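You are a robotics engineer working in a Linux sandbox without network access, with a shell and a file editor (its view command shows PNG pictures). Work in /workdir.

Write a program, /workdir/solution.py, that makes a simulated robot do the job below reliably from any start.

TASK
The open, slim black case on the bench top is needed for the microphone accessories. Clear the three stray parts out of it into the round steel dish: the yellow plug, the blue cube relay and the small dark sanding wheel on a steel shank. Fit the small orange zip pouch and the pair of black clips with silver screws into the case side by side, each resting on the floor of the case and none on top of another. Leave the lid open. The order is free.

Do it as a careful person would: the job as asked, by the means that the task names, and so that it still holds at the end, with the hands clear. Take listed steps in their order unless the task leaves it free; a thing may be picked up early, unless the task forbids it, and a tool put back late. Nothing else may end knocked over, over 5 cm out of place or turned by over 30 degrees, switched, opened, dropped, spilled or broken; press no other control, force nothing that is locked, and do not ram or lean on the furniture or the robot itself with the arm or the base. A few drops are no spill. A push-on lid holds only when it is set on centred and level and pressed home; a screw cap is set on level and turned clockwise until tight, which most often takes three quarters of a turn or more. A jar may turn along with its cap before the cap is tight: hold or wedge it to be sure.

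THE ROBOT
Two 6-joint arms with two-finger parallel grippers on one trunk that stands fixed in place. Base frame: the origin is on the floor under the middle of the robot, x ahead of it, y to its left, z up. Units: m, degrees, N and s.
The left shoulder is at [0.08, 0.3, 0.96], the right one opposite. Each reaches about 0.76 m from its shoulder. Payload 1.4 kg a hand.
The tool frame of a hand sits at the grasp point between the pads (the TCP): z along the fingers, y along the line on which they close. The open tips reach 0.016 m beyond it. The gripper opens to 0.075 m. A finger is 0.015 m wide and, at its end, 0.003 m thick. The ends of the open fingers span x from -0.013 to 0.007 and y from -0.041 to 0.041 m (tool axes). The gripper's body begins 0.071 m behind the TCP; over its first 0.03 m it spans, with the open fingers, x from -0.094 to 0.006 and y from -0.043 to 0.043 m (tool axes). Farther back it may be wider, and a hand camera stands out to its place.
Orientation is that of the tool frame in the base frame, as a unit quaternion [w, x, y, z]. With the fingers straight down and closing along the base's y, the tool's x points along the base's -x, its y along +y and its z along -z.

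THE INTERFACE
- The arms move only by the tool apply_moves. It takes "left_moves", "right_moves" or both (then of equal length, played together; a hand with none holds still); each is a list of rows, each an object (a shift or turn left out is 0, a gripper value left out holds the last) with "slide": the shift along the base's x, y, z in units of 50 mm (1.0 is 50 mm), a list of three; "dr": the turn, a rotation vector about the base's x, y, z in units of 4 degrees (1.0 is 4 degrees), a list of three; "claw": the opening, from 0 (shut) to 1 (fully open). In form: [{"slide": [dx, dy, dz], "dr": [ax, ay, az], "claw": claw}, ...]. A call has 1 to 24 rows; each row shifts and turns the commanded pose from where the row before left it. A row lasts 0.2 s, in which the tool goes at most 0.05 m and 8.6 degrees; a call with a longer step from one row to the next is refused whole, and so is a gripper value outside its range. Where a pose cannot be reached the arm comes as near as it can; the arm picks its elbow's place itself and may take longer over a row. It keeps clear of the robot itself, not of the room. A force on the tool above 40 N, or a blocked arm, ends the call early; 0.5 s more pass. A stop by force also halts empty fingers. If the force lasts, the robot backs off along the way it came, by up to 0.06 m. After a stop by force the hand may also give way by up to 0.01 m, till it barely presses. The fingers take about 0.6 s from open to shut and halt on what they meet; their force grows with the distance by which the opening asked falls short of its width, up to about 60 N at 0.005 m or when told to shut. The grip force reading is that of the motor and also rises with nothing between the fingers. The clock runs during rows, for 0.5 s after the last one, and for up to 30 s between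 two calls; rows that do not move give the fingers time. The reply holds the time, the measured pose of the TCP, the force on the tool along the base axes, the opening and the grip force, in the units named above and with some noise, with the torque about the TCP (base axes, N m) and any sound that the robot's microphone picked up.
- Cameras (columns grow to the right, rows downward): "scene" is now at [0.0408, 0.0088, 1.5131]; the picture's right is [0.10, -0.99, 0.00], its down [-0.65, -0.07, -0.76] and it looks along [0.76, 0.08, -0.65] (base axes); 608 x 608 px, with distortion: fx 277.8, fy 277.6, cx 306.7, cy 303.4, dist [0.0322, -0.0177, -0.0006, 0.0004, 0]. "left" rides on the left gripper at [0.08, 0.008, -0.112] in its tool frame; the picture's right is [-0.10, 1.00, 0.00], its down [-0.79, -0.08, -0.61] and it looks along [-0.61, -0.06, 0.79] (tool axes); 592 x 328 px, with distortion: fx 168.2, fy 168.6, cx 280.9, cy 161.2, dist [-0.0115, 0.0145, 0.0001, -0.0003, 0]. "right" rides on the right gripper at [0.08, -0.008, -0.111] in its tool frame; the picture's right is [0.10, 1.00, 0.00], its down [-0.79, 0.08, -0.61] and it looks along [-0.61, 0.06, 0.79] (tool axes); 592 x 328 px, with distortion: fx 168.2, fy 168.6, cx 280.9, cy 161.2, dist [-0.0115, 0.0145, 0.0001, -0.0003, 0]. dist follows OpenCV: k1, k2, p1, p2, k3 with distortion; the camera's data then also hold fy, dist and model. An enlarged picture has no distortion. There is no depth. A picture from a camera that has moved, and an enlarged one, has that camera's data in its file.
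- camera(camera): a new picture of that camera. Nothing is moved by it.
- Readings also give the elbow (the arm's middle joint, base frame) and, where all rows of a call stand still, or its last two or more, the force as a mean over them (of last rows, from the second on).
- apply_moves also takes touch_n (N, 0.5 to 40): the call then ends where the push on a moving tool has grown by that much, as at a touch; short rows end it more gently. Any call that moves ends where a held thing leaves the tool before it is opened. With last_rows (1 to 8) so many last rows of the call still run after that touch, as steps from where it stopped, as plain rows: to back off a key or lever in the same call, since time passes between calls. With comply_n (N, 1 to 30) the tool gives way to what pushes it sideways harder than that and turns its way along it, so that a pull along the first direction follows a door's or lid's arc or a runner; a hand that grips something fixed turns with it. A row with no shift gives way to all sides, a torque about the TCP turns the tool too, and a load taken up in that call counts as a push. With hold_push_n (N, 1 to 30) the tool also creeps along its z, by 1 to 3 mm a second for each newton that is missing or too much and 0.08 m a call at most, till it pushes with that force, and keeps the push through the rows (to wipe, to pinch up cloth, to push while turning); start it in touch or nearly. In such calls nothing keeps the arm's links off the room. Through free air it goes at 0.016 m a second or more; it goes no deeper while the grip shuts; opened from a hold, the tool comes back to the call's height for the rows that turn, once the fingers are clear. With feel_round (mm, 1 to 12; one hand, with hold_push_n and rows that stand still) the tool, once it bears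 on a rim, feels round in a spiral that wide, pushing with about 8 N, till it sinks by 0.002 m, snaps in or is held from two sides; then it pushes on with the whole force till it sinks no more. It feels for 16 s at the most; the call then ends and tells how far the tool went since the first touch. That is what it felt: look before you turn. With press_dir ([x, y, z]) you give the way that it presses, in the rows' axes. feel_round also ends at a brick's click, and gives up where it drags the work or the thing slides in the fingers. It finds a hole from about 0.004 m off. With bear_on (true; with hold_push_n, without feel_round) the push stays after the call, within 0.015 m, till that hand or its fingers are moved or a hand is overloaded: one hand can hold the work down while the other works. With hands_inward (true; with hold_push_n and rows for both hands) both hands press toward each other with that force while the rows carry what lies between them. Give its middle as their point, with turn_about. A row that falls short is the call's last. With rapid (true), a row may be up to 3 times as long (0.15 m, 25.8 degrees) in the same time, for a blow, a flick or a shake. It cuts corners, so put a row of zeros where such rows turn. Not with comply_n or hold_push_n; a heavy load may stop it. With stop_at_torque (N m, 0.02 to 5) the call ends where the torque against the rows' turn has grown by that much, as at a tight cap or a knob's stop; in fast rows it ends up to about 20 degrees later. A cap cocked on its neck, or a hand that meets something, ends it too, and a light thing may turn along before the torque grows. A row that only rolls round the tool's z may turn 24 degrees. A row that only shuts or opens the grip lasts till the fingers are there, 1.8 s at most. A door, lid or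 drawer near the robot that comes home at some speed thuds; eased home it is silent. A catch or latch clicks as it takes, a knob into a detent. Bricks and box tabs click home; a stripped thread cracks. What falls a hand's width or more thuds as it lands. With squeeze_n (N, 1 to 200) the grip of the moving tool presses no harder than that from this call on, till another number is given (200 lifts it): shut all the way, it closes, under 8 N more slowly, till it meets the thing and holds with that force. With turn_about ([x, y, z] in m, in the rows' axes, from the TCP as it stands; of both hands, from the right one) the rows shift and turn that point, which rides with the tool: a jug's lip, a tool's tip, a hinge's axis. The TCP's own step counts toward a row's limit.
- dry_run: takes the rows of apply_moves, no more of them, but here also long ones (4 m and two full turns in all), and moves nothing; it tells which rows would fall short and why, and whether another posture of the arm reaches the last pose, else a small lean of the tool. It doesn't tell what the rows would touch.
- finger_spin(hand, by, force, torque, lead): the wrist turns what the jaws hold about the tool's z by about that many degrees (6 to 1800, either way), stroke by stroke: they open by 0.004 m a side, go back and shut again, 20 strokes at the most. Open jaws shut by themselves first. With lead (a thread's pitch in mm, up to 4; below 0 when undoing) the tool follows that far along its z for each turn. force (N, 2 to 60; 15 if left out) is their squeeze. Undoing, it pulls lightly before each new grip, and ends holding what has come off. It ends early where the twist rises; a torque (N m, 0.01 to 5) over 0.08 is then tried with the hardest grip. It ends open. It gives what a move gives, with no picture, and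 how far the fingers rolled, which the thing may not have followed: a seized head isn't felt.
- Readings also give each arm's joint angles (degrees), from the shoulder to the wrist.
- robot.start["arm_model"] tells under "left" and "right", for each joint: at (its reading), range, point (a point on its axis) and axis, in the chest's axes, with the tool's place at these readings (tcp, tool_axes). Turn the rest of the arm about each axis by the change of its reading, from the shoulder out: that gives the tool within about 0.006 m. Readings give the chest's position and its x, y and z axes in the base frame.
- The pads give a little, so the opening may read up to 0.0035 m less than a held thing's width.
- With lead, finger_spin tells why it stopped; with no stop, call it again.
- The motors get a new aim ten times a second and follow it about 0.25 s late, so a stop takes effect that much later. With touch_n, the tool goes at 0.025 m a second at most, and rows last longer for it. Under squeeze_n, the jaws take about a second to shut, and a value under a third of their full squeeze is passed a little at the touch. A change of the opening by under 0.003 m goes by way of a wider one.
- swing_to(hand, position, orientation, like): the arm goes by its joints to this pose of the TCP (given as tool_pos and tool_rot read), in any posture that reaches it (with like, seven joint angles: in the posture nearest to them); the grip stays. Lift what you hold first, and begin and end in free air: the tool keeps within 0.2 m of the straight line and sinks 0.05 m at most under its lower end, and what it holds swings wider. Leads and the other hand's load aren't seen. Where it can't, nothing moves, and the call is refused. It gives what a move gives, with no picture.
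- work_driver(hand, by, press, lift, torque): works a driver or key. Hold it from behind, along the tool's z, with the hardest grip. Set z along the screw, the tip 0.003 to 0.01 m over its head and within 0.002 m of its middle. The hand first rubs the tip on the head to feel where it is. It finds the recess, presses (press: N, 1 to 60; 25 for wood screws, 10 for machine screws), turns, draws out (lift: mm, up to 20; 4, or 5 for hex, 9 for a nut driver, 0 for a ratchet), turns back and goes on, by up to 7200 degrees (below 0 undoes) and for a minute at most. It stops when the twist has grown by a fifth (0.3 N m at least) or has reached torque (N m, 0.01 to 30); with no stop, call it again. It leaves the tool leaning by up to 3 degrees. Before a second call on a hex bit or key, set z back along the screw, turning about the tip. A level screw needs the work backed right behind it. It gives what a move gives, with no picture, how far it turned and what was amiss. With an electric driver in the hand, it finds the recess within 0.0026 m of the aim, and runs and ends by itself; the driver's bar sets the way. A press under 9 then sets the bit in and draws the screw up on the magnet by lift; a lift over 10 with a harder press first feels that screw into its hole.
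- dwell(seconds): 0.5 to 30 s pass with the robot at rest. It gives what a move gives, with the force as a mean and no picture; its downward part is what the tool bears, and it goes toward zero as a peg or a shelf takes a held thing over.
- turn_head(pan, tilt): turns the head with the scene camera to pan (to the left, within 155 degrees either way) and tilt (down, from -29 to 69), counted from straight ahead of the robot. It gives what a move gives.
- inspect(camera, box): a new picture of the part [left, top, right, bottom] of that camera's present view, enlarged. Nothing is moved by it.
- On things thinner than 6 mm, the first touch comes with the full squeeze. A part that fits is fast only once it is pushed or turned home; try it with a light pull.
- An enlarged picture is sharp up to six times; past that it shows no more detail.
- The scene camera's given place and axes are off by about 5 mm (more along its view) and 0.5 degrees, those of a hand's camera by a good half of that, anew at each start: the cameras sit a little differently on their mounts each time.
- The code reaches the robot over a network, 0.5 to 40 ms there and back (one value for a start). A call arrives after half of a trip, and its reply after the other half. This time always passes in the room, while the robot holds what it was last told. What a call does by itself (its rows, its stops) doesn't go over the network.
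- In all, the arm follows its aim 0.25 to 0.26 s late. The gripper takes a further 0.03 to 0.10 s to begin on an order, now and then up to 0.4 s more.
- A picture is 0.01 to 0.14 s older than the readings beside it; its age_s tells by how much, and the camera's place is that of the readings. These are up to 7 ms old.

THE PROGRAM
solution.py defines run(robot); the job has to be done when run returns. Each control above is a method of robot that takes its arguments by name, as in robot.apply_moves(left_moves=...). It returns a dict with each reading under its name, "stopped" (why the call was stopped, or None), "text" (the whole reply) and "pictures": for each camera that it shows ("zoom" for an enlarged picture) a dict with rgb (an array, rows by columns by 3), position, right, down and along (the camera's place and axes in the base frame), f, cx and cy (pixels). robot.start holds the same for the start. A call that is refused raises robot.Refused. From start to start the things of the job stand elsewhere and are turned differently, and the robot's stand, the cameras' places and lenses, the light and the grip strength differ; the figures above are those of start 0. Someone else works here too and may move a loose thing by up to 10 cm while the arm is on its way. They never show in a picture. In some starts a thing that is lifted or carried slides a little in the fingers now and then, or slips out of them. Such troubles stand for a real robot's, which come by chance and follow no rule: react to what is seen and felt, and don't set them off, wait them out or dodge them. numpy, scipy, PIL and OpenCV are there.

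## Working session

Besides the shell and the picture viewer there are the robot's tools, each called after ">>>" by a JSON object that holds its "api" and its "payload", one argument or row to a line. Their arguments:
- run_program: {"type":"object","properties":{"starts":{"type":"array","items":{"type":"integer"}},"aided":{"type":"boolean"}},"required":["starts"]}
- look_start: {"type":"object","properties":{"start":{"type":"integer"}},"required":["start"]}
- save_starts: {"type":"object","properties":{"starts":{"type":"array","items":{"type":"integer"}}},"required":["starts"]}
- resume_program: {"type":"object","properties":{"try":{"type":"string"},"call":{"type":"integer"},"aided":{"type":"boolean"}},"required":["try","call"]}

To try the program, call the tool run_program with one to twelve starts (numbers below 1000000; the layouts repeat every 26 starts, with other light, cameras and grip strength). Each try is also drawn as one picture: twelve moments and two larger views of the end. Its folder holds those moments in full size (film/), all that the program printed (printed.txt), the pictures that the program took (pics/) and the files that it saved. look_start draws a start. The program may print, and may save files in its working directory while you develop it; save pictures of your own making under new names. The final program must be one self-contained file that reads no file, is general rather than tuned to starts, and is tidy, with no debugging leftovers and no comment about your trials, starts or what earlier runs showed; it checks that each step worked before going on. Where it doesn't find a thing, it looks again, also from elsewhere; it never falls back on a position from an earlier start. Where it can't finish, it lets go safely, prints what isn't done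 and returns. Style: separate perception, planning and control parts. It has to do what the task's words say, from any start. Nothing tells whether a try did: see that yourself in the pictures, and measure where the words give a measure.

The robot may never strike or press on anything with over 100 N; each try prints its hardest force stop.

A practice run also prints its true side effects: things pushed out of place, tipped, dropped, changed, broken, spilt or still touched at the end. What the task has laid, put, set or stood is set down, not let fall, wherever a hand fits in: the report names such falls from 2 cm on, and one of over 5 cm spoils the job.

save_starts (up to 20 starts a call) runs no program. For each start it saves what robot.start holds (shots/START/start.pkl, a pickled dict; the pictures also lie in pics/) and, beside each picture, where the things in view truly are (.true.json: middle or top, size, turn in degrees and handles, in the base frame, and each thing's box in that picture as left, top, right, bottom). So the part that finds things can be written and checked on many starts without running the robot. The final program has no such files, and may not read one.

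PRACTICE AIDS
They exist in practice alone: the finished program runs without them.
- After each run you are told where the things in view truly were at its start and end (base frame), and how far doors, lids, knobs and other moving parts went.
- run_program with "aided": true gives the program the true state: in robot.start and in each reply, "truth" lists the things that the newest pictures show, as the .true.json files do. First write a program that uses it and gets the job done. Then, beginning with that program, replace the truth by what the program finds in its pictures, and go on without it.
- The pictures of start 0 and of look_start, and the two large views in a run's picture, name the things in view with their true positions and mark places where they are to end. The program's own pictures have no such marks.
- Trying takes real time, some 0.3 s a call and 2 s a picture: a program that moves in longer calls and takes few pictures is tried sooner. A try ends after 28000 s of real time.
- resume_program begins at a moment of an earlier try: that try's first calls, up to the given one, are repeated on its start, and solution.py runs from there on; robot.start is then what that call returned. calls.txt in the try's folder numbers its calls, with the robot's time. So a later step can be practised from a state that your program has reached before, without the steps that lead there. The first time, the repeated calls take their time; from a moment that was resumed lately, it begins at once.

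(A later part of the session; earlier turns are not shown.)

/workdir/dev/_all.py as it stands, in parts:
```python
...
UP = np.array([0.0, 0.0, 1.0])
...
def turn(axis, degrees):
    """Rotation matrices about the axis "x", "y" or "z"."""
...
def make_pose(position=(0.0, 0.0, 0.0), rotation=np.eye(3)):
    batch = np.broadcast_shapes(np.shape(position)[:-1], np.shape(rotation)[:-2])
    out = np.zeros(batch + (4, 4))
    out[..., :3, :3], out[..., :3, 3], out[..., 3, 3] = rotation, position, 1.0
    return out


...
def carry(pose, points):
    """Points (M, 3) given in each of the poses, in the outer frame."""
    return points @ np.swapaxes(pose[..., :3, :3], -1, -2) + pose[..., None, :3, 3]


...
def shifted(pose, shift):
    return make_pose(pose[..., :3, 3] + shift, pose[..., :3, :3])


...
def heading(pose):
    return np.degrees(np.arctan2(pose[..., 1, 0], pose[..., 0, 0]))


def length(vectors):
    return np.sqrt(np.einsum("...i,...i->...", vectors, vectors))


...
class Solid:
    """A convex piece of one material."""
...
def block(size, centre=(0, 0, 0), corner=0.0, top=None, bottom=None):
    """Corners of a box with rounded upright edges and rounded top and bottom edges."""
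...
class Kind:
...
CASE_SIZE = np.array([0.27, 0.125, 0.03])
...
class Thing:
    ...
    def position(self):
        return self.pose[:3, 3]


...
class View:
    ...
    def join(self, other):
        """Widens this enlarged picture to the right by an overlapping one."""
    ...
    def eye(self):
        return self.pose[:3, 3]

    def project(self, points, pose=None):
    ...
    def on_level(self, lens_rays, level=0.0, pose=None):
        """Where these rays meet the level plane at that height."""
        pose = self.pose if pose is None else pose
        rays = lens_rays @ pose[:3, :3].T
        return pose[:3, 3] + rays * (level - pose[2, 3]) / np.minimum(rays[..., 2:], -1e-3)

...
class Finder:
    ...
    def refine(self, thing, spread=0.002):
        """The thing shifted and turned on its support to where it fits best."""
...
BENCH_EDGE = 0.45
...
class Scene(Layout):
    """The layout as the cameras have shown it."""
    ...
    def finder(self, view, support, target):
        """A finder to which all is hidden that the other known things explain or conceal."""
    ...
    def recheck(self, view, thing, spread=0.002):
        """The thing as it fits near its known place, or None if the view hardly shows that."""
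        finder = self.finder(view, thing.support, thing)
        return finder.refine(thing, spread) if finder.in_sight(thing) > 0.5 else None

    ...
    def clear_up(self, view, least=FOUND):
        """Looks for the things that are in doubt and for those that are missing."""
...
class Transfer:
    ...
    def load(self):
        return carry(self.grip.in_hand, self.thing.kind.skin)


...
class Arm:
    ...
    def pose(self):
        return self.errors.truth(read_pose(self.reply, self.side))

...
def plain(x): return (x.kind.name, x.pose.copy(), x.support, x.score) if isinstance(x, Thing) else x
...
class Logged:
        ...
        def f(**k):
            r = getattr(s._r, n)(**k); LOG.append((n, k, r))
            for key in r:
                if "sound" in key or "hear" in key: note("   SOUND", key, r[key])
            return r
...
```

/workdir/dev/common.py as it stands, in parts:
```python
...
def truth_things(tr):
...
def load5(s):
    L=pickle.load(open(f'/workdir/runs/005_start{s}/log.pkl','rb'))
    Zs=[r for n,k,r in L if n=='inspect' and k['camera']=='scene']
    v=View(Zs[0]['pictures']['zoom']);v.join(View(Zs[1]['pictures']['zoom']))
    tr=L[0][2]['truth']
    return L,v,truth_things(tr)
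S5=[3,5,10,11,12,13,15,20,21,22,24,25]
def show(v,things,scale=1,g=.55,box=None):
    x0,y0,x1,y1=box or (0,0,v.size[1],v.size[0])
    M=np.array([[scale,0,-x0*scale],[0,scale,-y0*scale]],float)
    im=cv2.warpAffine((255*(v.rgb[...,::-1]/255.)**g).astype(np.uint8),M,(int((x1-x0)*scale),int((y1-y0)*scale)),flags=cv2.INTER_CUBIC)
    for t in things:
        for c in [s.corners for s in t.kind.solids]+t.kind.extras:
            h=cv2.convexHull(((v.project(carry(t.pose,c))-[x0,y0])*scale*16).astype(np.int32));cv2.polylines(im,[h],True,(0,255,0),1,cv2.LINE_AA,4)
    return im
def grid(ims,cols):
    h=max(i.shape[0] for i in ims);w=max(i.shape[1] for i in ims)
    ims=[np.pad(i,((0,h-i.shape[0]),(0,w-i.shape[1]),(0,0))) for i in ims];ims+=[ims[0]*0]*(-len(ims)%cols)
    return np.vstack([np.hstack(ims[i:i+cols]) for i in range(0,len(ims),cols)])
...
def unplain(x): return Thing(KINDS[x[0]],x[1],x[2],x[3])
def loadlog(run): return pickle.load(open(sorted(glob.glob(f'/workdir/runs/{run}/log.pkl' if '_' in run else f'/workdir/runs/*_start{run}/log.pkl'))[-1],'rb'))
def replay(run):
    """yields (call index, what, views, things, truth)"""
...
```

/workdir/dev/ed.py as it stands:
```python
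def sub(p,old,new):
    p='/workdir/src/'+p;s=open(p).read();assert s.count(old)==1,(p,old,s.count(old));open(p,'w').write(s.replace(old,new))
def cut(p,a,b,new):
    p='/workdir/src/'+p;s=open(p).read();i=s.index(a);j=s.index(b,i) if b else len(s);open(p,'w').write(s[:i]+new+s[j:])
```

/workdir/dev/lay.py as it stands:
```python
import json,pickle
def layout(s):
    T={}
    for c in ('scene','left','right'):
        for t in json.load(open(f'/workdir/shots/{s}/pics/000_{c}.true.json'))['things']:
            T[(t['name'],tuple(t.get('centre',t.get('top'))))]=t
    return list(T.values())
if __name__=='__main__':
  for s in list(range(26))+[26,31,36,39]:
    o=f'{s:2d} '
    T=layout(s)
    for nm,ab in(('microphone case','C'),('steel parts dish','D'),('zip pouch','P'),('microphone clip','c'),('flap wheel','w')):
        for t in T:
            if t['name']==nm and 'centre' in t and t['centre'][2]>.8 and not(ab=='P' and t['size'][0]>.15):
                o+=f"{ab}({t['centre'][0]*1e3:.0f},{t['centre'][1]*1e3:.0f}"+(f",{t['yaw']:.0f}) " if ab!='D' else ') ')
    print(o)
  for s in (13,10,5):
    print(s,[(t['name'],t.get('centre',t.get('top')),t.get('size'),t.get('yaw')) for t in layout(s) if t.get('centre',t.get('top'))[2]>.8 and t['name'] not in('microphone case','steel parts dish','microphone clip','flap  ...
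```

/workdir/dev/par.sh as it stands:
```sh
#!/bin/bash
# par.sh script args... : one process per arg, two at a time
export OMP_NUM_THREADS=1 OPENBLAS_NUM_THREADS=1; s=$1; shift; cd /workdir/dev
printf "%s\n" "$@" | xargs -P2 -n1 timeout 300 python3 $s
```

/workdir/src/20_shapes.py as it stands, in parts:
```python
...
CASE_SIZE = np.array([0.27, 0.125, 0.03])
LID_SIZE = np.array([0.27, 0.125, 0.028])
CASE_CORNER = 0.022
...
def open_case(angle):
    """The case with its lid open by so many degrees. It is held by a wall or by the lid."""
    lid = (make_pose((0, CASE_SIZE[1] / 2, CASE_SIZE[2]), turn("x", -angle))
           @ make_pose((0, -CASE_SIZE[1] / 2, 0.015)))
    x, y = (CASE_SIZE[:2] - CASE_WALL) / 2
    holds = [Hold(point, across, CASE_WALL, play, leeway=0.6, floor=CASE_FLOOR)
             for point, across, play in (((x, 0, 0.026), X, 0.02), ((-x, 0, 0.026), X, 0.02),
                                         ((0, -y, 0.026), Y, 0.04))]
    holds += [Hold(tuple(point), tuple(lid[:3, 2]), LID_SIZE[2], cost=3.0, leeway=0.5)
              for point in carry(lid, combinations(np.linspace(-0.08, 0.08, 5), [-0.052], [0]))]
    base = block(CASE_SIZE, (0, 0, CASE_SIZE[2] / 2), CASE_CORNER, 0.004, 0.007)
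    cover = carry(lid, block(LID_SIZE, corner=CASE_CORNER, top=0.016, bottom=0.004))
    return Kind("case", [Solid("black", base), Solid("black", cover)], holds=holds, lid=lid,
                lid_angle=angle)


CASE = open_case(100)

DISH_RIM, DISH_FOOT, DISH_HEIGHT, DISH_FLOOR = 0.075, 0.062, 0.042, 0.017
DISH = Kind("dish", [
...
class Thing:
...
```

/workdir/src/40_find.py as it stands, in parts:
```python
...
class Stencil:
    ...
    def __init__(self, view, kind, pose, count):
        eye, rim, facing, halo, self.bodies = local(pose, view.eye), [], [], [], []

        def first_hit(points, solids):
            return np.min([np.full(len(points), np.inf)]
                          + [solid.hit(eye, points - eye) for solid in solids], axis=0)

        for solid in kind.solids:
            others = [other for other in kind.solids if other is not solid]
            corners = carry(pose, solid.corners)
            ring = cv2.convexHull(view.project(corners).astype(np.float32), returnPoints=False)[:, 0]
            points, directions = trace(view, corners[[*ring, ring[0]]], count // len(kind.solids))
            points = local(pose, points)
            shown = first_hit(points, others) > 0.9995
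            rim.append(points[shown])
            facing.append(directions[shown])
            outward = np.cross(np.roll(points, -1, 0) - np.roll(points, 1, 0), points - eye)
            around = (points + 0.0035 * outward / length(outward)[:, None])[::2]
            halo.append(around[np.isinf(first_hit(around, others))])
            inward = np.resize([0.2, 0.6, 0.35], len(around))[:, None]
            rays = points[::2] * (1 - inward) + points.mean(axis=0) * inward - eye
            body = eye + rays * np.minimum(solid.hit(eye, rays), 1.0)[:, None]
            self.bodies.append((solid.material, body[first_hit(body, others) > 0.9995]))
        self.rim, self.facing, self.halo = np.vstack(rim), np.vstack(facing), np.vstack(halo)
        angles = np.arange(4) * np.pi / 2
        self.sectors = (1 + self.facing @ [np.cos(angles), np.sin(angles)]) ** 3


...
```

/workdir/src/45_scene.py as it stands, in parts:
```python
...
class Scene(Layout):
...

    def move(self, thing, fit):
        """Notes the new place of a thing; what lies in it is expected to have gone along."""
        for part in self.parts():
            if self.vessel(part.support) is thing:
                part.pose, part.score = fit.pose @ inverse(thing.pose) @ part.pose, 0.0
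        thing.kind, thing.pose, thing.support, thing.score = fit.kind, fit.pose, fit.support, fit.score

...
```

```bash
cd /workdir && grep -v "settle\|fix\|opening" runs/010_start9/notes.txt | cut -c1-220 | tail -22; cat dev/common.py; cat dev/q2.py; cat mt.py; ls runs/010_start9/pics | tr '\n' ' ' | sed 's/[0-9]*_[a-z]*.json//g' | cut -c1-1500
```

```text
[723] STOP [0. 0.] None None
[727]    clear case 0.05 0.47 bench [-109.7   69.5]
[727]    clear sanding wheel None 0.23 dish [  -1.9 -553.5]
[727]    clear orange pouch None 0.24 bench [ -42.4 -148.6]
[727]    clear black clip None 0.35 bench [  11.1 -277.4]
[727]    clear black clip 0.0 0.35 bench [ 81.6 -52.2]
[727] SCENE case:b(639,319,106)0.47 wheel:c(638,413,102)0.00 pouch:c(600,378,-76)0.00 clip:c(645,309,-158)0.00 clip:b(656,32,89U)0.35
[728] LOOK 0.58 [553.1 415.4 221. ]
[730]    clear sanding wheel 0.0 0.14 bench [-152.1   -8.7]
[730]    clear orange pouch None 0.25 bench [ -52.9 -172. ]
[730]    clear black clip None 0.14 bench [-113.3  -30. ]
[732] STOP [0. 0.] None None
[732] LOOK 0.51 [636.1 303.2 256.2]
[734]    clear sanding wheel 0.0 0.12 bench [81.6 98. ]
[734]    clear orange pouch None 0.0 bench [-599.9 -378.5]
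[734]    clear black clip None 0.11 bench [ 75.5 189.3]
[735] LOOK 0.42 [459.2 480.1 137.5]
[737]    clear sanding wheel 0.01 0.09 bench [-142.3 -162.4]
[737]    clear orange pouch None 0.26 bench [ -44.3 -190.1]
[737]    clear black clip None 0.17 bench [-132.4 -110.4]
[737]    nearer 40.0 [((40.3), ([612., 319.]), 0), ((40.6), ([584., 319.]), 0), ((40.8), ([560., 319.]), 0)]
[739] cpu 472
import glob,pickle,sys,time,os
_src=''.join(open(f).read() for f in sorted(glob.glob('/workdir/src/*.py')))+open('/workdir/dev/hook.py').read()
open('/workdir/dev/_all.py','w').write(_src)
exec(compile(_src,'/workdir/dev/_all.py','exec'))
np.set_printoptions(suppress=True,linewidth=220,precision=2)
NAMES={'flap wheel':WHEEL,'steel parts dish':DISH,'relay':RELAY,'power connector':PLUG,'zip pouch':POUCH,'microphone case':CASE,'microphone clip':CLIP}
def truth_things(tr):
    o=[]
    for t in tr:
        k=NAMES.get(t['name'])
        if k is None or 'centre' not in t or t['centre'][2]<0.8 or (k is POUCH and t['size'][0]>0.15): continue
        p=np.array(t['centre'])-BENCH_ORIGIN
        if k in(CASE,DISH): p[2]=0
        o.append(Thing(k,make_pose(p,turn('z',t['yaw']))))
    return o
def load5(s):
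    L=pickle.load(open(f'/workdir/runs/005_start{s}/log.pkl','rb'))
    Zs=[r for n,k,r in L if n=='inspect' and k['camera']=='scene']
    v=View(Zs[0]['pictures']['zoom']);v.join(View(Zs[1]['pictures']['zoom']))
    tr=L[0][2]['truth']
    return L,v,truth_things(tr)
S5=[3,5,10,11,12,13,15,20,21,22,24,25]
def show(v,things,scale=1,g=.55,box=None):
    x0,y0,x1,y1=box or (0,0,v.size[1],v.size[0])
    M=np.array([[scale,0,-x0*scale],[0,scale,-y0*scale]],float)
    im=cv2.warpAffine((255*(v.rgb[...,::-1]/255.)**g).astype(np.uint8),M,(int((x1-x0)*scale),int((y1-y0)*scale)),flags=cv2.INTER_CUBIC)
    for t in things:
        for c in [s.corners for s in t.kind.solids]+t.kind.extras:
            h=cv2.convexHull(((v.project(carry(t.pose,c))-[x0,y0])*scale*16).astype(np.int32));cv2.polylines(im,[h],True,(0,255,0),1,cv2.LINE_AA,4)
    return im
def grid(ims,cols):
    h=max(i.shape[0] for i in ims);w=max(i.shape[1] for i in ims)
    ims=[np.pad(i,((0,h-i.shape[0]),(0,w-i.shape[1]),(0,0))) for i in ims];ims+=[ims[0]*0]*(-len(ims)%cols)
    return np.vstack([np.hstack(ims[i:i+cols]) for i in range(0,len(ims),cols)])
sys.path.insert(0,'/workdir/dev')
from lay import layout
class FakeClutter:
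    def __init__(s,dy): s.dy=dy
    def known(s,P): return np.ones(P.shape[:-1],bool) if s.c is None else local(s.c,P)[...,1]<.128
    def distance(s,P):
        P=P*[1,1,0]-[0,s.dy,0]
        return np.minimum(np.minimum(box_distance(P,(.718,.56,0),(.132,.195,1)),box_distance(P,(.86,-.115,0),(.11,.135,1))),box_distance(P,(.565,.56,0),(.021,.1,1)))
def ideal(s):
    Lo=layout(s%26);T=truth_things(Lo);S=Scene()
    c=[t for t in T if t.kind is CASE][0];S.things=[c,[t for t in T if t.kind is DISH][0]]
    S.things+=[Thing(k,c.pose@make_pose((x,-.025,.014+z)),'case') for k,x,z in((RELAY,.01,.013),(WHEEL,.077,.011),(PLUG,-.045,.007))]+sorted([t for t in T if t.kind in(POUCH,CLIP)],key=lambda t:t.kind is CLIP)
    S.clutter=FakeClutter([t['centre'][1] for t in Lo if t['name']=='borescope case right catch'][0]-.488);S.clutter.c=c.pose.copy() if abs(heading(c.pose))<45 else None;return S

KINDS={k.name:k for k in NAMES.values()}|{'black case':CASE,'steel dish':DISH}
def unplain(x): return Thing(KINDS[x[0]],x[1],x[2],x[3])
def loadlog(run): return pickle.load(open(sorted(glob.glob(f'/workdir/runs/{run}/log.pkl' if '_' in run else f'/workdir/runs/*_start{run}/log.pkl'))[-1],'rb'))
def replay(run):
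    """yields (call index, what, views, things, truth)"""
    L=loadlog(run);i=-1;zs=[];scene=[];vs=[];truth=None
    for n,k,r in L:
        if n!='keep':
            i+=1
            if n=='inspect' and k['camera']=='scene': zs.append(r['pictures']['zoom'])
            elif n=='inspect': pic=r['pictures']['zoom']
            elif n=='camera': pic=r['pictures'][k['camera']]
        elif k[0] in('head','hand'):
            if k[0]=='head': v=View(zs[-2]);v.join(View(zs[-1]))
            else: v=View(pic);v.pose=k[1]
            v.hidden=np.unpackbits(k[-1])[:v.size[0]*v.size[1]].reshape(v.size)>0;vs=vs[-1:]+[v];yield i,k[0],vs,scene
        elif k[0]=='scene': scene=[unplain(x) for x in k[1:]];yield i,'scene',vs,scene
        elif k[0]=='check':
            sc=[unplain(x) for x in k[2:]]
            for t in sc: t.target=k[1] is not None and np.allclose(t.pose,k[1][1])
            yield i,'check',vs,sc
def label(im,t): cv2.putText(im,str(t),(4,16),0,.55,(0,255,255),1,cv2.LINE_AA);return im
from common import *
L=[x for x in loadlog(sys.argv[1]) if x[0]!='keep'];np.set_printoptions(precision=0)
R=[tuple(map(int,a.split('-'))) for a in sys.argv[2:]]
cmd={s:read_pose(L[0][2],s) for s in FEET}
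for i,(n,k,r) in enumerate(L):
    if n=='apply_moves':
        sd='left' if 'left_moves' in k else 'right';P=read_pose(r,sd);zs=[]
        for row in k[sd+'_moves']: cmd[sd]=nudged(cmd[sd],np.r_[np.array(row.get('slide',[0,0,0]))*.05,np.radians(row.get('dr',[0,0,0]))*4]);zs.append(cmd[sd][2,3]*1e3)
        st=step_between(cmd[sd],P)
        if any(a<=i<=b for a,b in R): print(i,len(zs),P[:3,3]*1e3,'lag',st[:3]*1e3,np.degrees(st[3:]),'F',np.array(r[sd+'_ft_force']),'cam',carry(P,np.array([[.088,0,-.122]]))[0]*1e3,'op',round(r[sd+'_opening']*1e3),'z',round(min(zs)),round(max(zs)))
        if r['stopped'] or 'out of reach' in r['text']: cmd[sd]=P
#!/usr/bin/env python3
# mt.py out cols scale gamma files...
import sys,cv2,numpy as np,os
out,cols,sc,g=sys.argv[1],int(sys.argv[2]),float(sys.argv[3]),float(sys.argv[4])
ims=[]
for f in sys.argv[5:]:
    im=cv2.imread(f); im=cv2.resize(im,None,fx=sc,fy=sc,interpolation=cv2.INTER_AREA if sc<1 else cv2.INTER_CUBIC)
    im=(255*(im/255.)**g).astype(np.uint8)
    cv2.putText(im,os.path.basename(f)[:-4],(4,14),0,0.45,(0,255,255),1); ims.append(im)
rows=[]
for i in range(0,len(ims),cols):
    r=ims[i:i+cols];h=max(x.shape[0] for x in r)
    rows.append(np.hstack([np.pad(x,((0,h-x.shape[0]+2),(0,2),(0,0))) for x in r]))
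w=max(r.shape[1] for r in rows)
cv2.imwrite(out,np.vstack([np.pad(r,((0,0),(0,w-r.shape[1]),(0,0))) for r in rows]))
 000_left.png  000_right.png  000_scene.png  005_zoom.png  006_zoom.png  009_zoom.png  011_zoom.png  014_zoom.png  017_left.png  019_left.png  022_left.png  024_left.png  029_left.png  030_zoom.png  031_zoom.png  044_left.png  045_zoom.png  046_zoom.png  058_zoom.png  059_zoom.png  065_left.png  066_zoom.png  067_zoom.png  078_left.png  079_zoom.png  080_zoom.png  093_zoom.png  094_zoom.png  098_left.png  099_zoom.png  100_zoom.png  113_left.png  114_zoom.png  115_zoom.png  127_zoom.png  128_zoom.png  132_left.png  133_zoom.png  134_zoom.png  140_scene.png  143_scene.png  144_scene.png  148_zoom.png  149_zoom.png  152_zoom.png  154_zoom.png  156_zoom.png  158_right.png  161_right.png  163_right.png  165_right.png  168_right.png  169_zoom.png  170_zoom.png  179_right.png  180_zoom.png  181_zoom.png  184_right.png  185_zoom.png  186_zoom.png  194_zoom.png  195_zoom.png  200_left.png  201_zoom.png  202_zoom.png  214_left.png  215_zoom.png  216_zoom.png  227_zoom.png  228_zoom.png  233_right.png  234_zoom.png  235_zoom.png  242_right.png  243_zoom.png  244_zoom.png  254_zoom.png  255_zoom.png  259_left.png  260_zoom.png  261_zoom.png  270_left.png  271_zoom.png  272_zoom.png  283_zoom.png  284_zoom.png  289_left.png  290_zoom.png  291_zoom.png  299_left.png  300_zoom.png  301_zoom.png  311_zoom.png  312_zoom.png  317_left.png  318_zoom.png  319_zoom.png  330_left.png  331_zoom.png  332_zoom.png  342_zoom.png  343_zoom.png  347_left.png  348_zoom.png  349_zoom.png  352_zoom.png  3
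```

View /workdir/runs/010_start9/film.png

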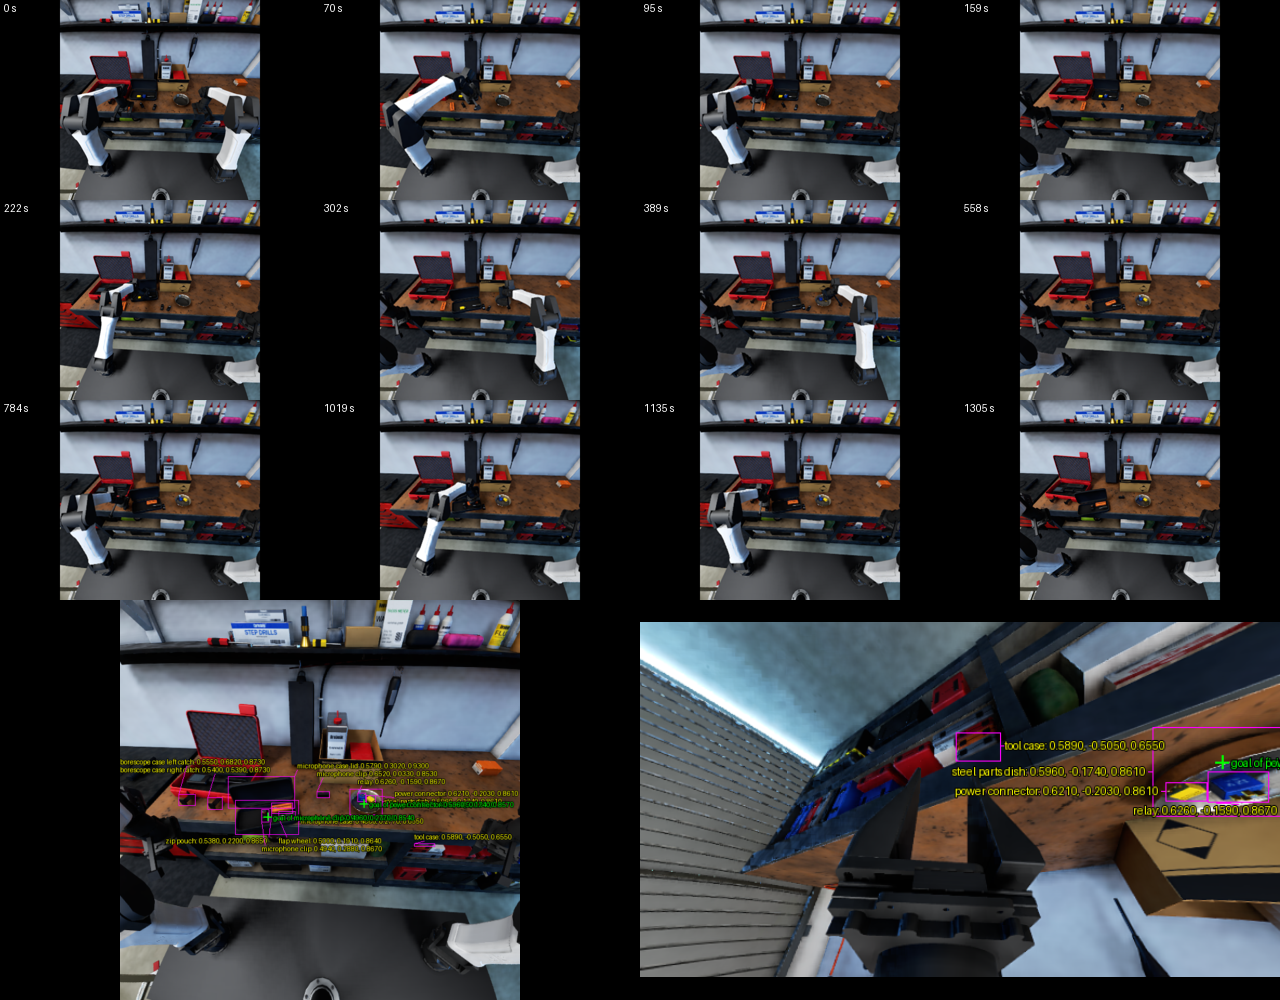

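```bash
cd /workdir && grep -v "fix\|clear" runs/010_start9/notes.txt | cut -c1-200 | awk -F'[][]' '($2>=142 && $2<=158)||($2>=690 && $2<=724)'; cd dev; python3 q2.py 010_start9 143-156 712-726; cd ..; P=runs/010_start9/pics; python3 mt.py v/a.png 3 0.5 0.6 $P/148_zoom.png $P/169_zoom.png $P/180_zoom.png $P/194_zoom.png
```

```text
[142] PLAN relay>dish(631,-199) r 2.5+0.5 [b5 t55 w28|b-5 t51]
[144]    settle 0 miss [ 1.5  1.6 -3.2] lead [0. 0. 0.] bent 0.6 elbow 57.0
[150]    settle 2 miss [-4.1 -3.  -4.8] lead [-0.4 -3.6 -9.9] bent 2.4 elbow 34.0
[151]    opening 27.4 of 28.0 28.1
[152]    opening 27.4 of 28.0 27.4
[154]    settle 1 miss [-0.8 -1.1  2.1] lead [-1.8 -2.5  0. ] bent 1.0 elbow 45.0
[157]    again black clip [((0.39), 21)] 0.39 21
[157] SETBACK carrying the black clip has moved
[157]    opening 27.4 of 28.0 28.0
[157]    opening 27.4 of 28.0 28.0
[158]    settle 0 miss [ 0.7 -0.8  9.7] lead [0. 0. 0.] bent 1.6 elbow 74.0
[694]    settle 4 miss [-0.1 -0.2 -3.2] lead [ 5.7 -0.1 -8.3] bent 0.4 elbow 57.0
[694]    opening 25.2 of 26.0 29.4
[699] SCENE case:b(537,168,-76)0.50 wheel:c(535,74,-80)0.58 pouch:c(575,107,102)0.64 clip:c(532,178,20)0.31
[699] PLAN  clip>case(534,251) l 8.3+1.1 [b10 t36 w26|b6 t34]
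[703]    settle 1 miss [-0.7  0.9 -3. ] lead [ 1.2 -2.5 -0. ] bent 0.7 elbow 39.0
[707] STOP [0. 0.] None None
[707]    settle 0 miss [  2.3   2.6 -23.2] lead [-0.3 -0.3  2.9] bent 1.9 elbow 37.0
[708]    opening 17.2 of 26.0 29.8
[709]    opening 17.1 of 26.0 28.8
[711]    settle 0 miss [ 1.4 -0.9  9.4] lead [-0. -0.  0.] bent 1.4 elbow 59.0
[714]    again case [((0.04), 22), ((0.03), 19)] 0.38 201
[714] SETBACK carrying the case has moved
[714]    opening 17.4 of 26.0 28.2
[714]    opening 17.4 of 26.0 28.2
[717]    settle 2 miss [-1.9  1.7  2. ] lead [ 2.1 -3.6 -0. ] bent 0.4 elbow 43.0
[721] STOP [0. 0.] None None
[721]    settle 0 miss [-19.6   7.5 -43.3] lead [11.6 -4.2 24.4] bent 4.6 elbow 54.0
[721]    opening 16.6 of 26.0 29.5
[723] STOP [0. 0.] None None
143 1 [450. -44. 223.] lag [ 4. -2. -0.] [-0.  0. -0.] F [4. 2. 3.] cam [329. -27. 309.] op 39 z 223 223
144 14 [426. 188.  95.] lag [-1. -2.  3.] [ 0.  0. -0.] F [-5. -9. -2.] cam [282. 145.  88.] op 39 z 91 218
148 11 [493. 215.  55.] lag [-0.  2. 10.] [ 1. -0. -1.] F [ -6. -10.  -0.] cam [349. 173.  45.] op 39 z 45 90
149 1 [494. 214.  51.] lag [ 0.  4. 13.] [ 1. -0. -1.] F [-1.  1.  2.] cam [350. 173.  41.] op 39 z 38 38
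150 1 [497. 216.  50.] lag [ 4.  6. 15.] [ 2. -1. -1.] F [ 8. 12.  2.] cam [353. 174.  36.] op 39 z 35 35
151 1 [497. 215.  49.] lag [ 4.  6. 14.] [ 2. -2. -0.] F [4. 5. 2.] cam [354. 173.  35.] op 27 z 35 35
152 5 [492. 208.  72.] lag [  2.  -1. -13.] [-1.  1. -0.] F [ 4.  5. -0.] cam [348. 165.  66.] op 27 z 56 85
153 22 [ 629. -179.   83.] lag [2. 3. 2.] [0. 0. 1.] F [-9. -4. -2.] cam [506. -92.  89.] op 27 z 73 92
154 1 [ 628. -181.   79.] lag [ 3.  4. -2.] [0. 1. 1.] F [3. 2. 0.] cam [505. -94.  86.] op 27 z 81 81
715 11 [560. 102.  65.] lag [-5.  6. -0.] [ 0.  1. -0.] F [-12.   4.  -2.] cam [456. 193. 125.] op 17 z 58 65
716 1 [567.  94.  67.] lag [-2.  3.  1.] [-0. -0. -0.] F [-8.  3. -1.] cam [462. 185. 124.] op 17 z 65 65
717 1 [566.  94.  66.] lag [-1.  2.  1.] [-0. -0. -0.] F [ 1. -0.  1.] cam [462. 186. 124.] op 17 z 65 65
721 7 [584.  87.  54.] lag [20. -8. 43.] [-3. -6. -0.] F [ 3. -1. 10.] cam [474. 182.  95.] op 17 z 11 56
722 1 [570.  92.  24.] lag [ 7. -3. 14.] [-1. -2. -0.] F [ 2. -0.  3.] cam [463. 185.  77.] op 38 z 11 11
723 6 [553. 101.  35.] lag [-0.  0. -8.] [-0. -0. -0.] F [-3.  1. -3.] cam [451. 191.  98.] op 38 z 6 43
724 24 [268. 442. 119.] lag [-1. -1. -2.] [-0.  0.  0.] F [-2. -3. -3.] cam [180. 381. 224.] op 38 z 24 121
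725 1 [256. 456. 124.] lag [-2. -1. -1.] [-0. -0. -0.] F [-2. -2. -2.] cam [171. 391. 230.] op 38 z 125 125
```

View /workdir/v/a.png

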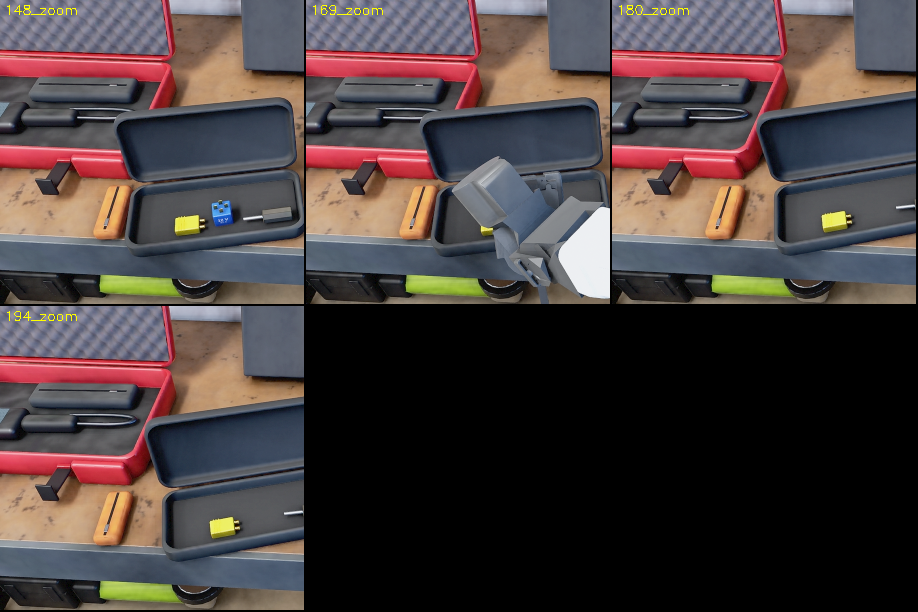

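```bash
cd /workdir/dev && cat > sc1.py <<'E'
from common import *
def first(s):
    if s in S5:
        L,v,T=load5(s);v.hidden=v.on_level(v.all_rays)[...,0]<BENCH_EDGE
    else:
        v=next(x for x in replay(f'010_start{s}') if x[1]=='head')[2][-1];T=truth_things(loadlog(f'010_start{s}')[0][2]['truth'])
    return v,T
if __name__=='__main__':
  for s in map(int,sys.argv[1:]):
    v,T=first(s);S=Scene();S.clear_up(v)
    A=[];B=[]
    for t in S.things:
        if t.kind.name=='case': continue
        c=[u for u in T if u.kind.name==t.kind.name and length(u.position[:2]-t.position[:2])<.04]
        if c: A.append(t.position[:2]);B.append(c[0].position[:2])
    A=np.array(A);B=np.array(B);A-=A.mean(0);B-=B.mean(0);k=np.sqrt((B**2).sum()/(A**2).sum())
    P0=v.pose.copy();h=P0[2,3];out=[];lifts=np.arange(-.024,.0241,.003)
    for l in lifts:
        v.pose=shifted(P0,l*UP)
        S2=Scene([replace(t,pose=shifted(t.pose,(t.position-P0[:3,3])*[1,1,0]*l/(h-.03))) for t in S.things])
        out.append([S2.recheck(v,t,.002).score for t in S2.things[:2]])
    out=np.array(out)
    print(s,'true lift',round((k-1)*h*1e3),'case',round(lifts[out[:,0].argmax()]*1e3),out[8,0].round(2),out[:,0].max().round(2),'dish',round(lifts[out[:,1].argmax()]*1e3),out[8,1].round(2),out[:,1].max().round(2),'both',round(lifts[np.log(out).sum(1).argmax()]*1e3),S.things[0].kind.lid_angle)
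E
./par.sh sc1.py 1 2 4 6 8 9 3 5 10 11 12 13 15 20 21 22 24 25 2>&1 | grep -v Warn | tail -30
```

```text
1 true lift 12 case 12 0.38 0.52 dish 12 0.53 0.85 both 12 100
2 true lift -4 case -3 0.52 0.53 dish 3 0.82 0.83 both 0 100
4 true lift -6 case -3 0.51 0.52 dish 0 0.78 0.78 both 0 100
6 true lift 5 case 6 0.45 0.53 dish 6 0.75 0.84 both 6 100
8 true lift 2 case 3 0.53 0.53 dish 9 0.68 0.87 both 6 100
9 true lift -11 case -9 0.5 0.52 dish -6 0.77 0.85 both -6 100
3 true lift 0 case 0 0.54 0.54 dish 3 0.75 0.77 both 0 100
5 true lift -5 case -6 0.51 0.57 dish 0 0.85 0.85 both -3 98
10 true lift -1 case -3 0.47 0.48 dish 3 0.75 0.75 both 0 98
11 true lift 2 case 6 0.48 0.52 dish 0 0.87 0.87 both 3 100
12 true lift 1 case 0 0.52 0.52 dish 9 0.68 0.83 both 9 100
13 true lift -18 case -12 0.52 0.68 dish -12 0.6 0.74 both -12 100
15 true lift -10 case -3 0.41 0.42 dish -6 0.66 0.71 both -6 100
20 true lift -8 case -9 0.43 0.51 dish -6 0.75 0.84 both -9 100
21 true lift -9 case -6 0.52 0.55 dish -6 0.71 0.8 both -6 100
22 true lift -13 case -12 0.5 0.53 dish -9 0.71 0.85 both -9 100
24 true lift -12 case -6 0.61 0.64 dish -6 0.75 0.82 both -6 100
25 true lift -3 case 3 0.71 0.71 dish 0 0.87 0.87 both 0 100
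```

```bash
cd /workdir/dev && cat > e.py <<'E'
from ed import *
sub('20_shapes.py','= 0.075, 0.062, 0.042, 0.017','= 0.0754, 0.062, 0.042, 0.017')
sub('40_find.py','outward / length(outward)[:, None])','outward / (length(outward)[:, None] + 1e-12))')
sub('45_scene.py','''    def move(self, thing, fit):''','''    def fit_height(self, view):
        """By how much the camera truly stands higher, going by the sizes of the vessels."""
        def match(lift):
            view.pose = shifted(given, lift * UP)
            scaled = Scene([replace(thing, pose=shifted(
                thing.pose, (thing.position - view.eye) * [1, 1, 0] * lift / view.eye[2]))
                for thing in self.things])
            fits = [scaled.recheck(view, thing) for thing in scaled.things if not thing.kind.goal]
            view.pose = given
            return np.prod([fit.score for fit in fits if fit]) - 0.1 * abs(lift)

        given = view.pose
        return max(np.linspace(-0.024, 0.024, 17), key=match)

    def move(self, thing, fit):''')
E
python3 e.py; cat > sc2.py <<'E'
from sc1 import *
for s in map(int,sys.argv[1:]):
    v,T=first(s);S=Scene();S.clear_up(v);l=S.fit_height(v);v.pose=shifted(v.pose,l*UP);S=Scene();S.clear_up(v)
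    A=[];B=[]
    for t in S.things:
        if t.kind.name=='case': continue
        c=[u for u in T if u.kind.name==t.kind.name and length(u.position[:2]-t.position[:2])<.04]
        if c: A.append(t.position[:2]@[1,1j]);B.append(c[0].position[:2]@[1,1j])
    a,b=np.polyfit(B,A,1);c=[u for u in T if u.kind is CASE][0];p=a*(c.position[:2]@[1,1j])+b
    C=S.things[0]
    print(s,'lift',round(l*1e3),'scale',abs(a).round(3),'case err',(C.position[:2]-[p.real,p.imag])*1e3,(heading(C.pose)-heading(c.pose)-np.angle(a,deg=1)).round(1),C.kind.lid_angle,' '.join(f'{t.score:.2f}' for t in S.things))
    pickle.dump((v.rgb,v.pose,v.focal,v.centre,[plain(t) for t in S.things],make_pose((p.real,p.imag,0),turn('z',heading(c.pose)+np.angle(a,deg=1)))),open(f'/tmp/sc{s}.pkl','wb'))
E
./par.sh sc2.py 1 2 4 6 8 9 3 5 10 11 12 13 15 20 21 22 24 25 2>&1 | grep -v Warn | tail -30
```

```text
1 lift 15 scale 1.008 case err [-1.37 -0.52] -0.0 100 0.45 0.85 0.56 0.44 0.60 0.58 0.45 0.44
2 lift 6 scale 1.016 case err [ 0.69 -2.94] 0.1 100 0.45 0.83 0.63 0.57 0.59 0.48 0.39 0.34
4 lift 6 scale 1.02 case err [-0.75 -3.52] 0.1 100 0.45 0.77 0.63 0.54 0.61 0.54 0.51 0.43
6 lift 9 scale 1.007 case err [ 0.14 -1.  ] 0.6 100 0.47 0.84 0.58 0.44 0.58 0.65 0.43 0.43
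8 lift 12 scale 1.016 case err [ 0.85 -0.72] -0.4 100 0.43 0.87 0.61 0.58 0.61 0.58 0.46 0.35
9 lift -6 scale 1.007 case err [ 0.54 -0.25] 0.3 100 0.46 0.82 0.63 0.57 0.61 0.58 0.49 0.48
3 lift 3 scale 1.004 case err [ 0.75 -0.62] -0.4 100 0.48 0.74 0.53 0.48 0.53 0.41 0.52 0.50
5 lift 0 scale 1.008 case err [-3.03  1.82] 1.4 98 0.51 0.81 0.55 0.49 0.42
10 lift 0 scale 1.002 case err [-4.26 -1.62] -0.4 98 0.47 0.72 0.55 0.46 0.39
11 lift 6 scale 1.006 case err [-0.19 -1.21] 0.3 100 0.47 0.87 0.59 0.60 0.60 0.55 0.51 0.45
12 lift 12 scale 1.02 case err [ 0.43 -3.18] 0.2 100 0.45 0.83 0.58 0.49 0.55 0.49 0.46 0.34
13 lift -12 scale 1.005 case err [-0.61 -0.86] 0.2 100 0.60 0.70 0.87 0.65 0.32 0.65 0.49 0.33
15 lift -3 scale 1.007 case err [ 0.97 -1.26] -0.0 100 0.42 0.70 0.56 0.52 0.48
20 lift -6 scale 1.002 case err [0.25 0.39] 0.5 100 0.50 0.82 0.53 0.42 0.33
21 lift -6 scale 1.003 case err [ 0.92 -0.55] 0.2 100 0.51 0.78 0.67 0.62 0.64 0.59 0.51 0.37
22 lift -6 scale 1.009 case err [ 0.77 -0.05] 0.1 100 0.45 0.85 0.57 0.47 0.55 0.57 0.60 0.46
24 lift -3 scale 1.014 case err [ 0.07 -0.35] 0.4 100 0.56 0.83 0.95 0.80 0.33 0.62 0.46 0.38
25 lift 3 scale 1.009 case err [-0.06 -0.65] 0.2 100 0.63 0.86 0.97 0.79 0.30 0.70 0.39 0.35
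```

```bash
cd /workdir/dev && cat > e.py <<'E'
from ed import *
sub('20_shapes.py','= 0.0754, 0.062','= 0.0746, 0.062')
sub('45_scene.py','''return np.prod([fit.score for fit in fits if fit]) - 0.1 * abs(lift)''','''return sum(fit.score * fit.kind.radius**2 for fit in fits if fit) - 0.005 * abs(lift)''')
E
python3 e.py; cat > sc3.py <<'E'
from sc1 import *
ims=[]
for s in (5,10):
    v,T=first(s);_,v.pose,_,_,th,P=pickle.load(open(f'/tmp/sc{s}.pkl','rb'))
    t=Thing(CASE,P);p=v.project(carry(P,CASE.corners));b=(*(p.min(0)-15).astype(int),*(p.max(0)+15).astype(int))
    ims+=[show(v,[],1.6,.5,b),show(v,[t],1.6,.5,b)]
cv2.imwrite('../v/a.png',grid(ims,2))
E
python3 sc3.py
```

```text
(no output)
```

View /workdir/v/a.png

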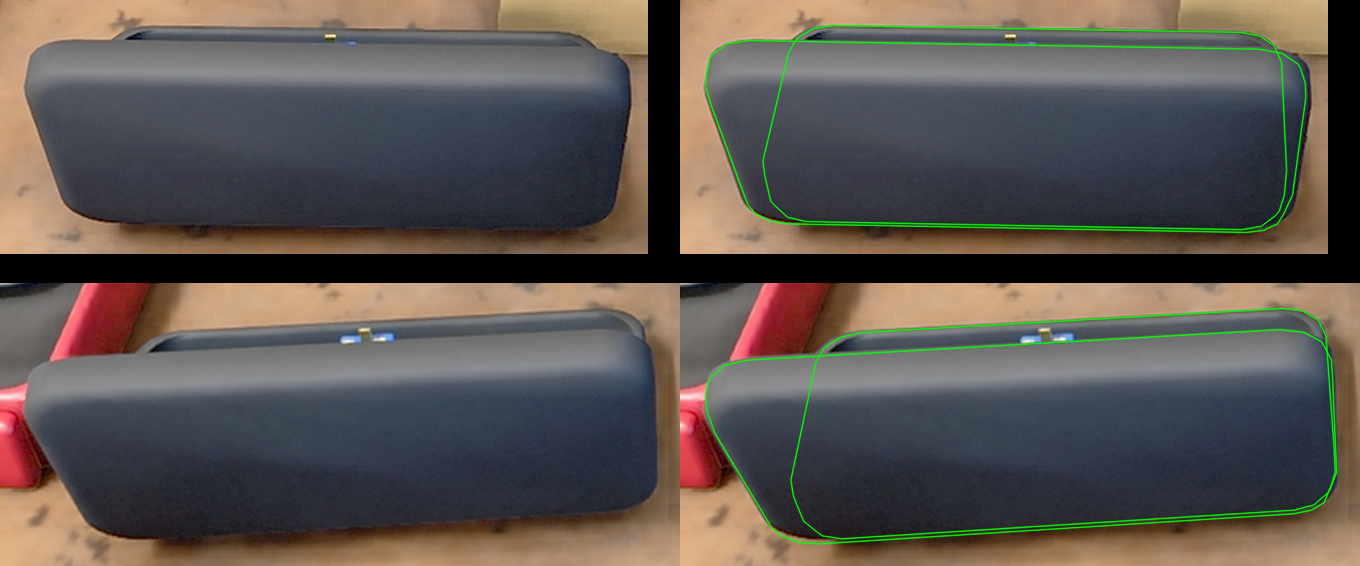

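```bash
cd /workdir/dev && cat > sc4.py <<'E'
from sc1 import *
TL={1:12,2:-4,6:5,9:-11,5:-5,10:-1,15:-10,20:-8,13:-18,24:-12,25:-3}
D=[]
for s,l in TL.items():
    v,T=first(s);v.pose=shifted(v.pose,(l+2)*1e-3*UP);th=pickle.load(open(f'/tmp/sc{s}.pkl','rb'))[4]
    S=Scene([unplain(x) for x in th]);S.things=[S.recheck(v,t,.004) or t for t in S.things];D.append((s,S.finder(v,'bench',S.things[0]),S.things[0].pose))
def kind(p):
    th,off,top,bot,bt,bb,cr,hy,hz=p/1e3
    lid=make_pose((0,.0625+hy,.03+hz),turn('x',-100))@make_pose((0,-.0625-hy,off-hz))
    return Kind('case',[Solid('black',block(CASE_SIZE,(0,0,.015),cr,bt,bb)),Solid('black',carry(lid,block((.27,.125,th),corner=cr,top=top,bottom=bot)))],lid=lid)
def sc(p):
    k=kind(p);return np.array([f.refine(Thing(k,P),.002).score for s,f,P in D])
p=np.array([28,15,16,4,4,7,22,0,0.]);b=sc(p);print(b,b.mean())
for it in range(3):
    for i in range(9):
        for d in (1,-1):
            st=d*[1,.7,2,1.5,1.5,2,2,.7,.7][i]
            while True:
                q=p.copy();q[i]+=st
                if q[:7].min()<.5 or q[2]>q[6] or q[2]+q[3]>q[0]: break
                c=sc(q)
                if c.mean()>b.mean()+.0007: p,b=q,c
                else: break
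    print(p,b,b.mean(),flush=True)
E
time python3 sc4.py
```

```text
[0.5  0.54 0.53 0.53 0.54 0.4  0.41 0.5  0.66 0.63 0.7 ] 0.5412912541716068
[30.  12.2 14.   4.   4.   7.  22.   0.   0. ] [0.59 0.63 0.61 0.61 0.57 0.44 0.43 0.51 0.6  0.66 0.76] 0.58293993324237
[30.  12.2 14.   4.   4.   7.  22.   0.   0. ] [0.59 0.63 0.61 0.61 0.57 0.44 0.43 0.51 0.6  0.66 0.76] 0.58293993324237
[30.  12.2 14.   4.   4.   7.  22.   0.   0. ] [0.59 0.63 0.61 0.61 0.57 0.44 0.43 0.51 0.6  0.66 0.76] 0.58293993324237
real	0m10.906s
user	0m9.723s
sys	0m1.318s
```

```bash
cd /workdir/dev && sed -i '/^p=np.array/,$d' sc4.py && cat >> sc4.py <<'E'
rng=np.random.default_rng(int(sys.argv[1]));m=np.array([29,13.5,15,4,4,7,22,0,0.]);sd=np.array([1.5,1.5,2,2,2,2,3,1.5,1.5])
for it in range(12):
    Q=rng.normal(m,sd,(40,9));Q[:,:7]=Q[:,:7].clip(.5);Q[:,2]=np.minimum(Q[:,2],Q[:,6]);c=np.array([sc(q).mean() for q in Q]);e=Q[np.argsort(-c)[:10]];m=e.mean(0);sd=.5*sd+.5*e.std(0)
print(m,sd,sc(m),sc(m).mean())
E
./par.sh sc4.py 0 1
```

```text
[27.31 13.39 12.54  4.75  4.51  6.49 22.21 -0.56  0.2 ] [0.33 0.53 0.6  0.73 0.4  0.69 0.42 0.22 0.24] [0.59 0.63 0.62 0.62 0.6  0.47 0.4  0.53 0.63 0.69 0.79] 0.5972001561317065
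[26.14 15.03 13.09  2.8   2.85  8.08 22.67 -0.51  1.27] [0.5  0.44 0.72 0.72 0.4  0.74 0.46 0.16 0.28] [0.59 0.63 0.62 0.62 0.62 0.48 0.41 0.53 0.63 0.71 0.8 ] 0.6032181130388783
```

```bash
cd /workdir/dev && sed -i '/^rng=/,$d' sc4.py && cat >> sc4.py <<'E'
for p in ([26.5,13.2,13,4,4,7,22,0,0],[26,13.5,13,3,3,7,22,0,0],[26,14.5,13,3,3,7,22,0,1],[26,14,13,3,3,7,22,0,.5]): c=sc(np.array(p,float));print(p,c,c.mean())
E
python3 sc4.py; cat > e.py <<'E'
from ed import *
sub('20_shapes.py','[0.27, 0.125, 0.028]','[0.27, 0.125, 0.026]')
sub('20_shapes.py','CASE_SIZE[1] / 2, CASE_SIZE[2]), turn','CASE_SIZE[1] / 2, CASE_SIZE[2] + 0.0005), turn')
sub('20_shapes.py','/ 2, 0.015)))','/ 2, 0.0135)))')
sub('20_shapes.py','CASE_CORNER, 0.004, 0.007)','CASE_CORNER, 0.003, 0.007)')
sub('20_shapes.py','top=0.016, bottom=0.004','top=0.013, bottom=0.003')
E
python3 e.py; ./par.sh sc2.py 1 2 4 6 8 9 3 5 10 11 12 13 15 20 21 22 24 25 2>&1 | grep -v Warn | tail -30
```

```text
[26.5, 13.2, 13, 4, 4, 7, 22, 0, 0] [0.59 0.63 0.62 0.62 0.6  0.47 0.42 0.53 0.64 0.7  0.8 ] 0.6012628423978514
[26, 13.5, 13, 3, 3, 7, 22, 0, 0] [0.59 0.63 0.61 0.62 0.6  0.43 0.41 0.54 0.63 0.71 0.8 ] 0.5971925539854175
[26, 14.5, 13, 3, 3, 7, 22, 0, 1] [0.59 0.63 0.61 0.62 0.6  0.49 0.41 0.51 0.61 0.7  0.79] 0.5972088936567804
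[26, 14, 13, 3, 3, 7, 22, 0, 0.5] [0.59 0.63 0.61 0.62 0.61 0.48 0.41 0.54 0.63 0.71 0.8 ] 0.6026770183918799
1 lift 12 scale 1.003 case err [-1.22 -0.88] -0.1 100 0.54 0.82 0.56 0.45 0.58 0.59 0.45 0.44
2 lift 0 scale 1.006 case err [ 0.23 -0.15] -0.1 100 0.56 0.83 0.62 0.59 0.57 0.49 0.39 0.35
4 lift -3 scale 1.005 case err [-1.11 -0.9 ] -0.2 100 0.55 0.78 0.61 0.57 0.57 0.57 0.48 0.45
6 lift 6 scale 1.003 case err [-0.35 -1.2 ] 0.3 100 0.54 0.82 0.57 0.45 0.57 0.65 0.43 0.43
8 lift 3 scale 1.002 case err [-0.01  0.1 ] -0.2 100 0.56 0.86 0.60 0.61 0.57 0.59 0.44 0.36
9 lift -9 scale 1.003 case err [ 0.1  -0.84] 0.2 100 0.55 0.85 0.63 0.57 0.59 0.59 0.49 0.48
3 lift 0 scale 1.0 case err [ 0.43 -0.7 ] -0.5 100 0.56 0.77 0.53 0.48 0.53 0.40 0.52 0.49
5 lift -6 scale 0.998 case err [-0.94 -0.46] 0.4 100 0.62 0.82 0.55 0.48 0.41
10 lift -3 scale 0.997 case err [-0.52 -0.52] -0.2 100 0.51 0.75 0.57 0.45 0.39
11 lift 6 scale 1.008 case err [-0.34 -1.55] 0.1 100 0.55 0.72 0.59 0.59 0.60 0.55 0.51 0.45
12 lift 3 scale 1.004 case err [0.42 0.33] -0.3 100 0.54 0.82 0.57 0.51 0.55 0.51 0.45 0.36
13 lift -15 scale 0.999 case err [-0.26 -0.88] 0.5 100 0.56 0.74 0.88 0.65 0.32 0.65 0.49 0.33
15 lift -6 scale 1.001 case err [-0.21  0.77] 0.1 98 0.47 0.69 0.58 0.51 0.47
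20 lift -9 scale 0.996 case err [-0.77  0.07] 0.5 100 0.54 0.83 0.53 0.42 0.32
22 lift -9 scale 1.004 case err [ 0.49 -0.4 ] 0.0 100 0.56 0.84 0.56 0.48 0.54 0.57 0.60 0.46
21 lift -6 scale 1.003 case err [ 0.37 -0.6 ] 0.2 100 0.60 0.77 0.67 0.63 0.64 0.59 0.51 0.37
24 lift -9 scale 1.004 case err [-0.34 -0.62] 0.5 100 0.63 0.83 0.95 0.80 0.33 0.58 0.45 0.37
25 lift 0 scale 1.004 case err [-0.31 -0.36] 0.4 100 0.71 0.85 0.97 0.79 0.28 0.71 0.40 0.36
```

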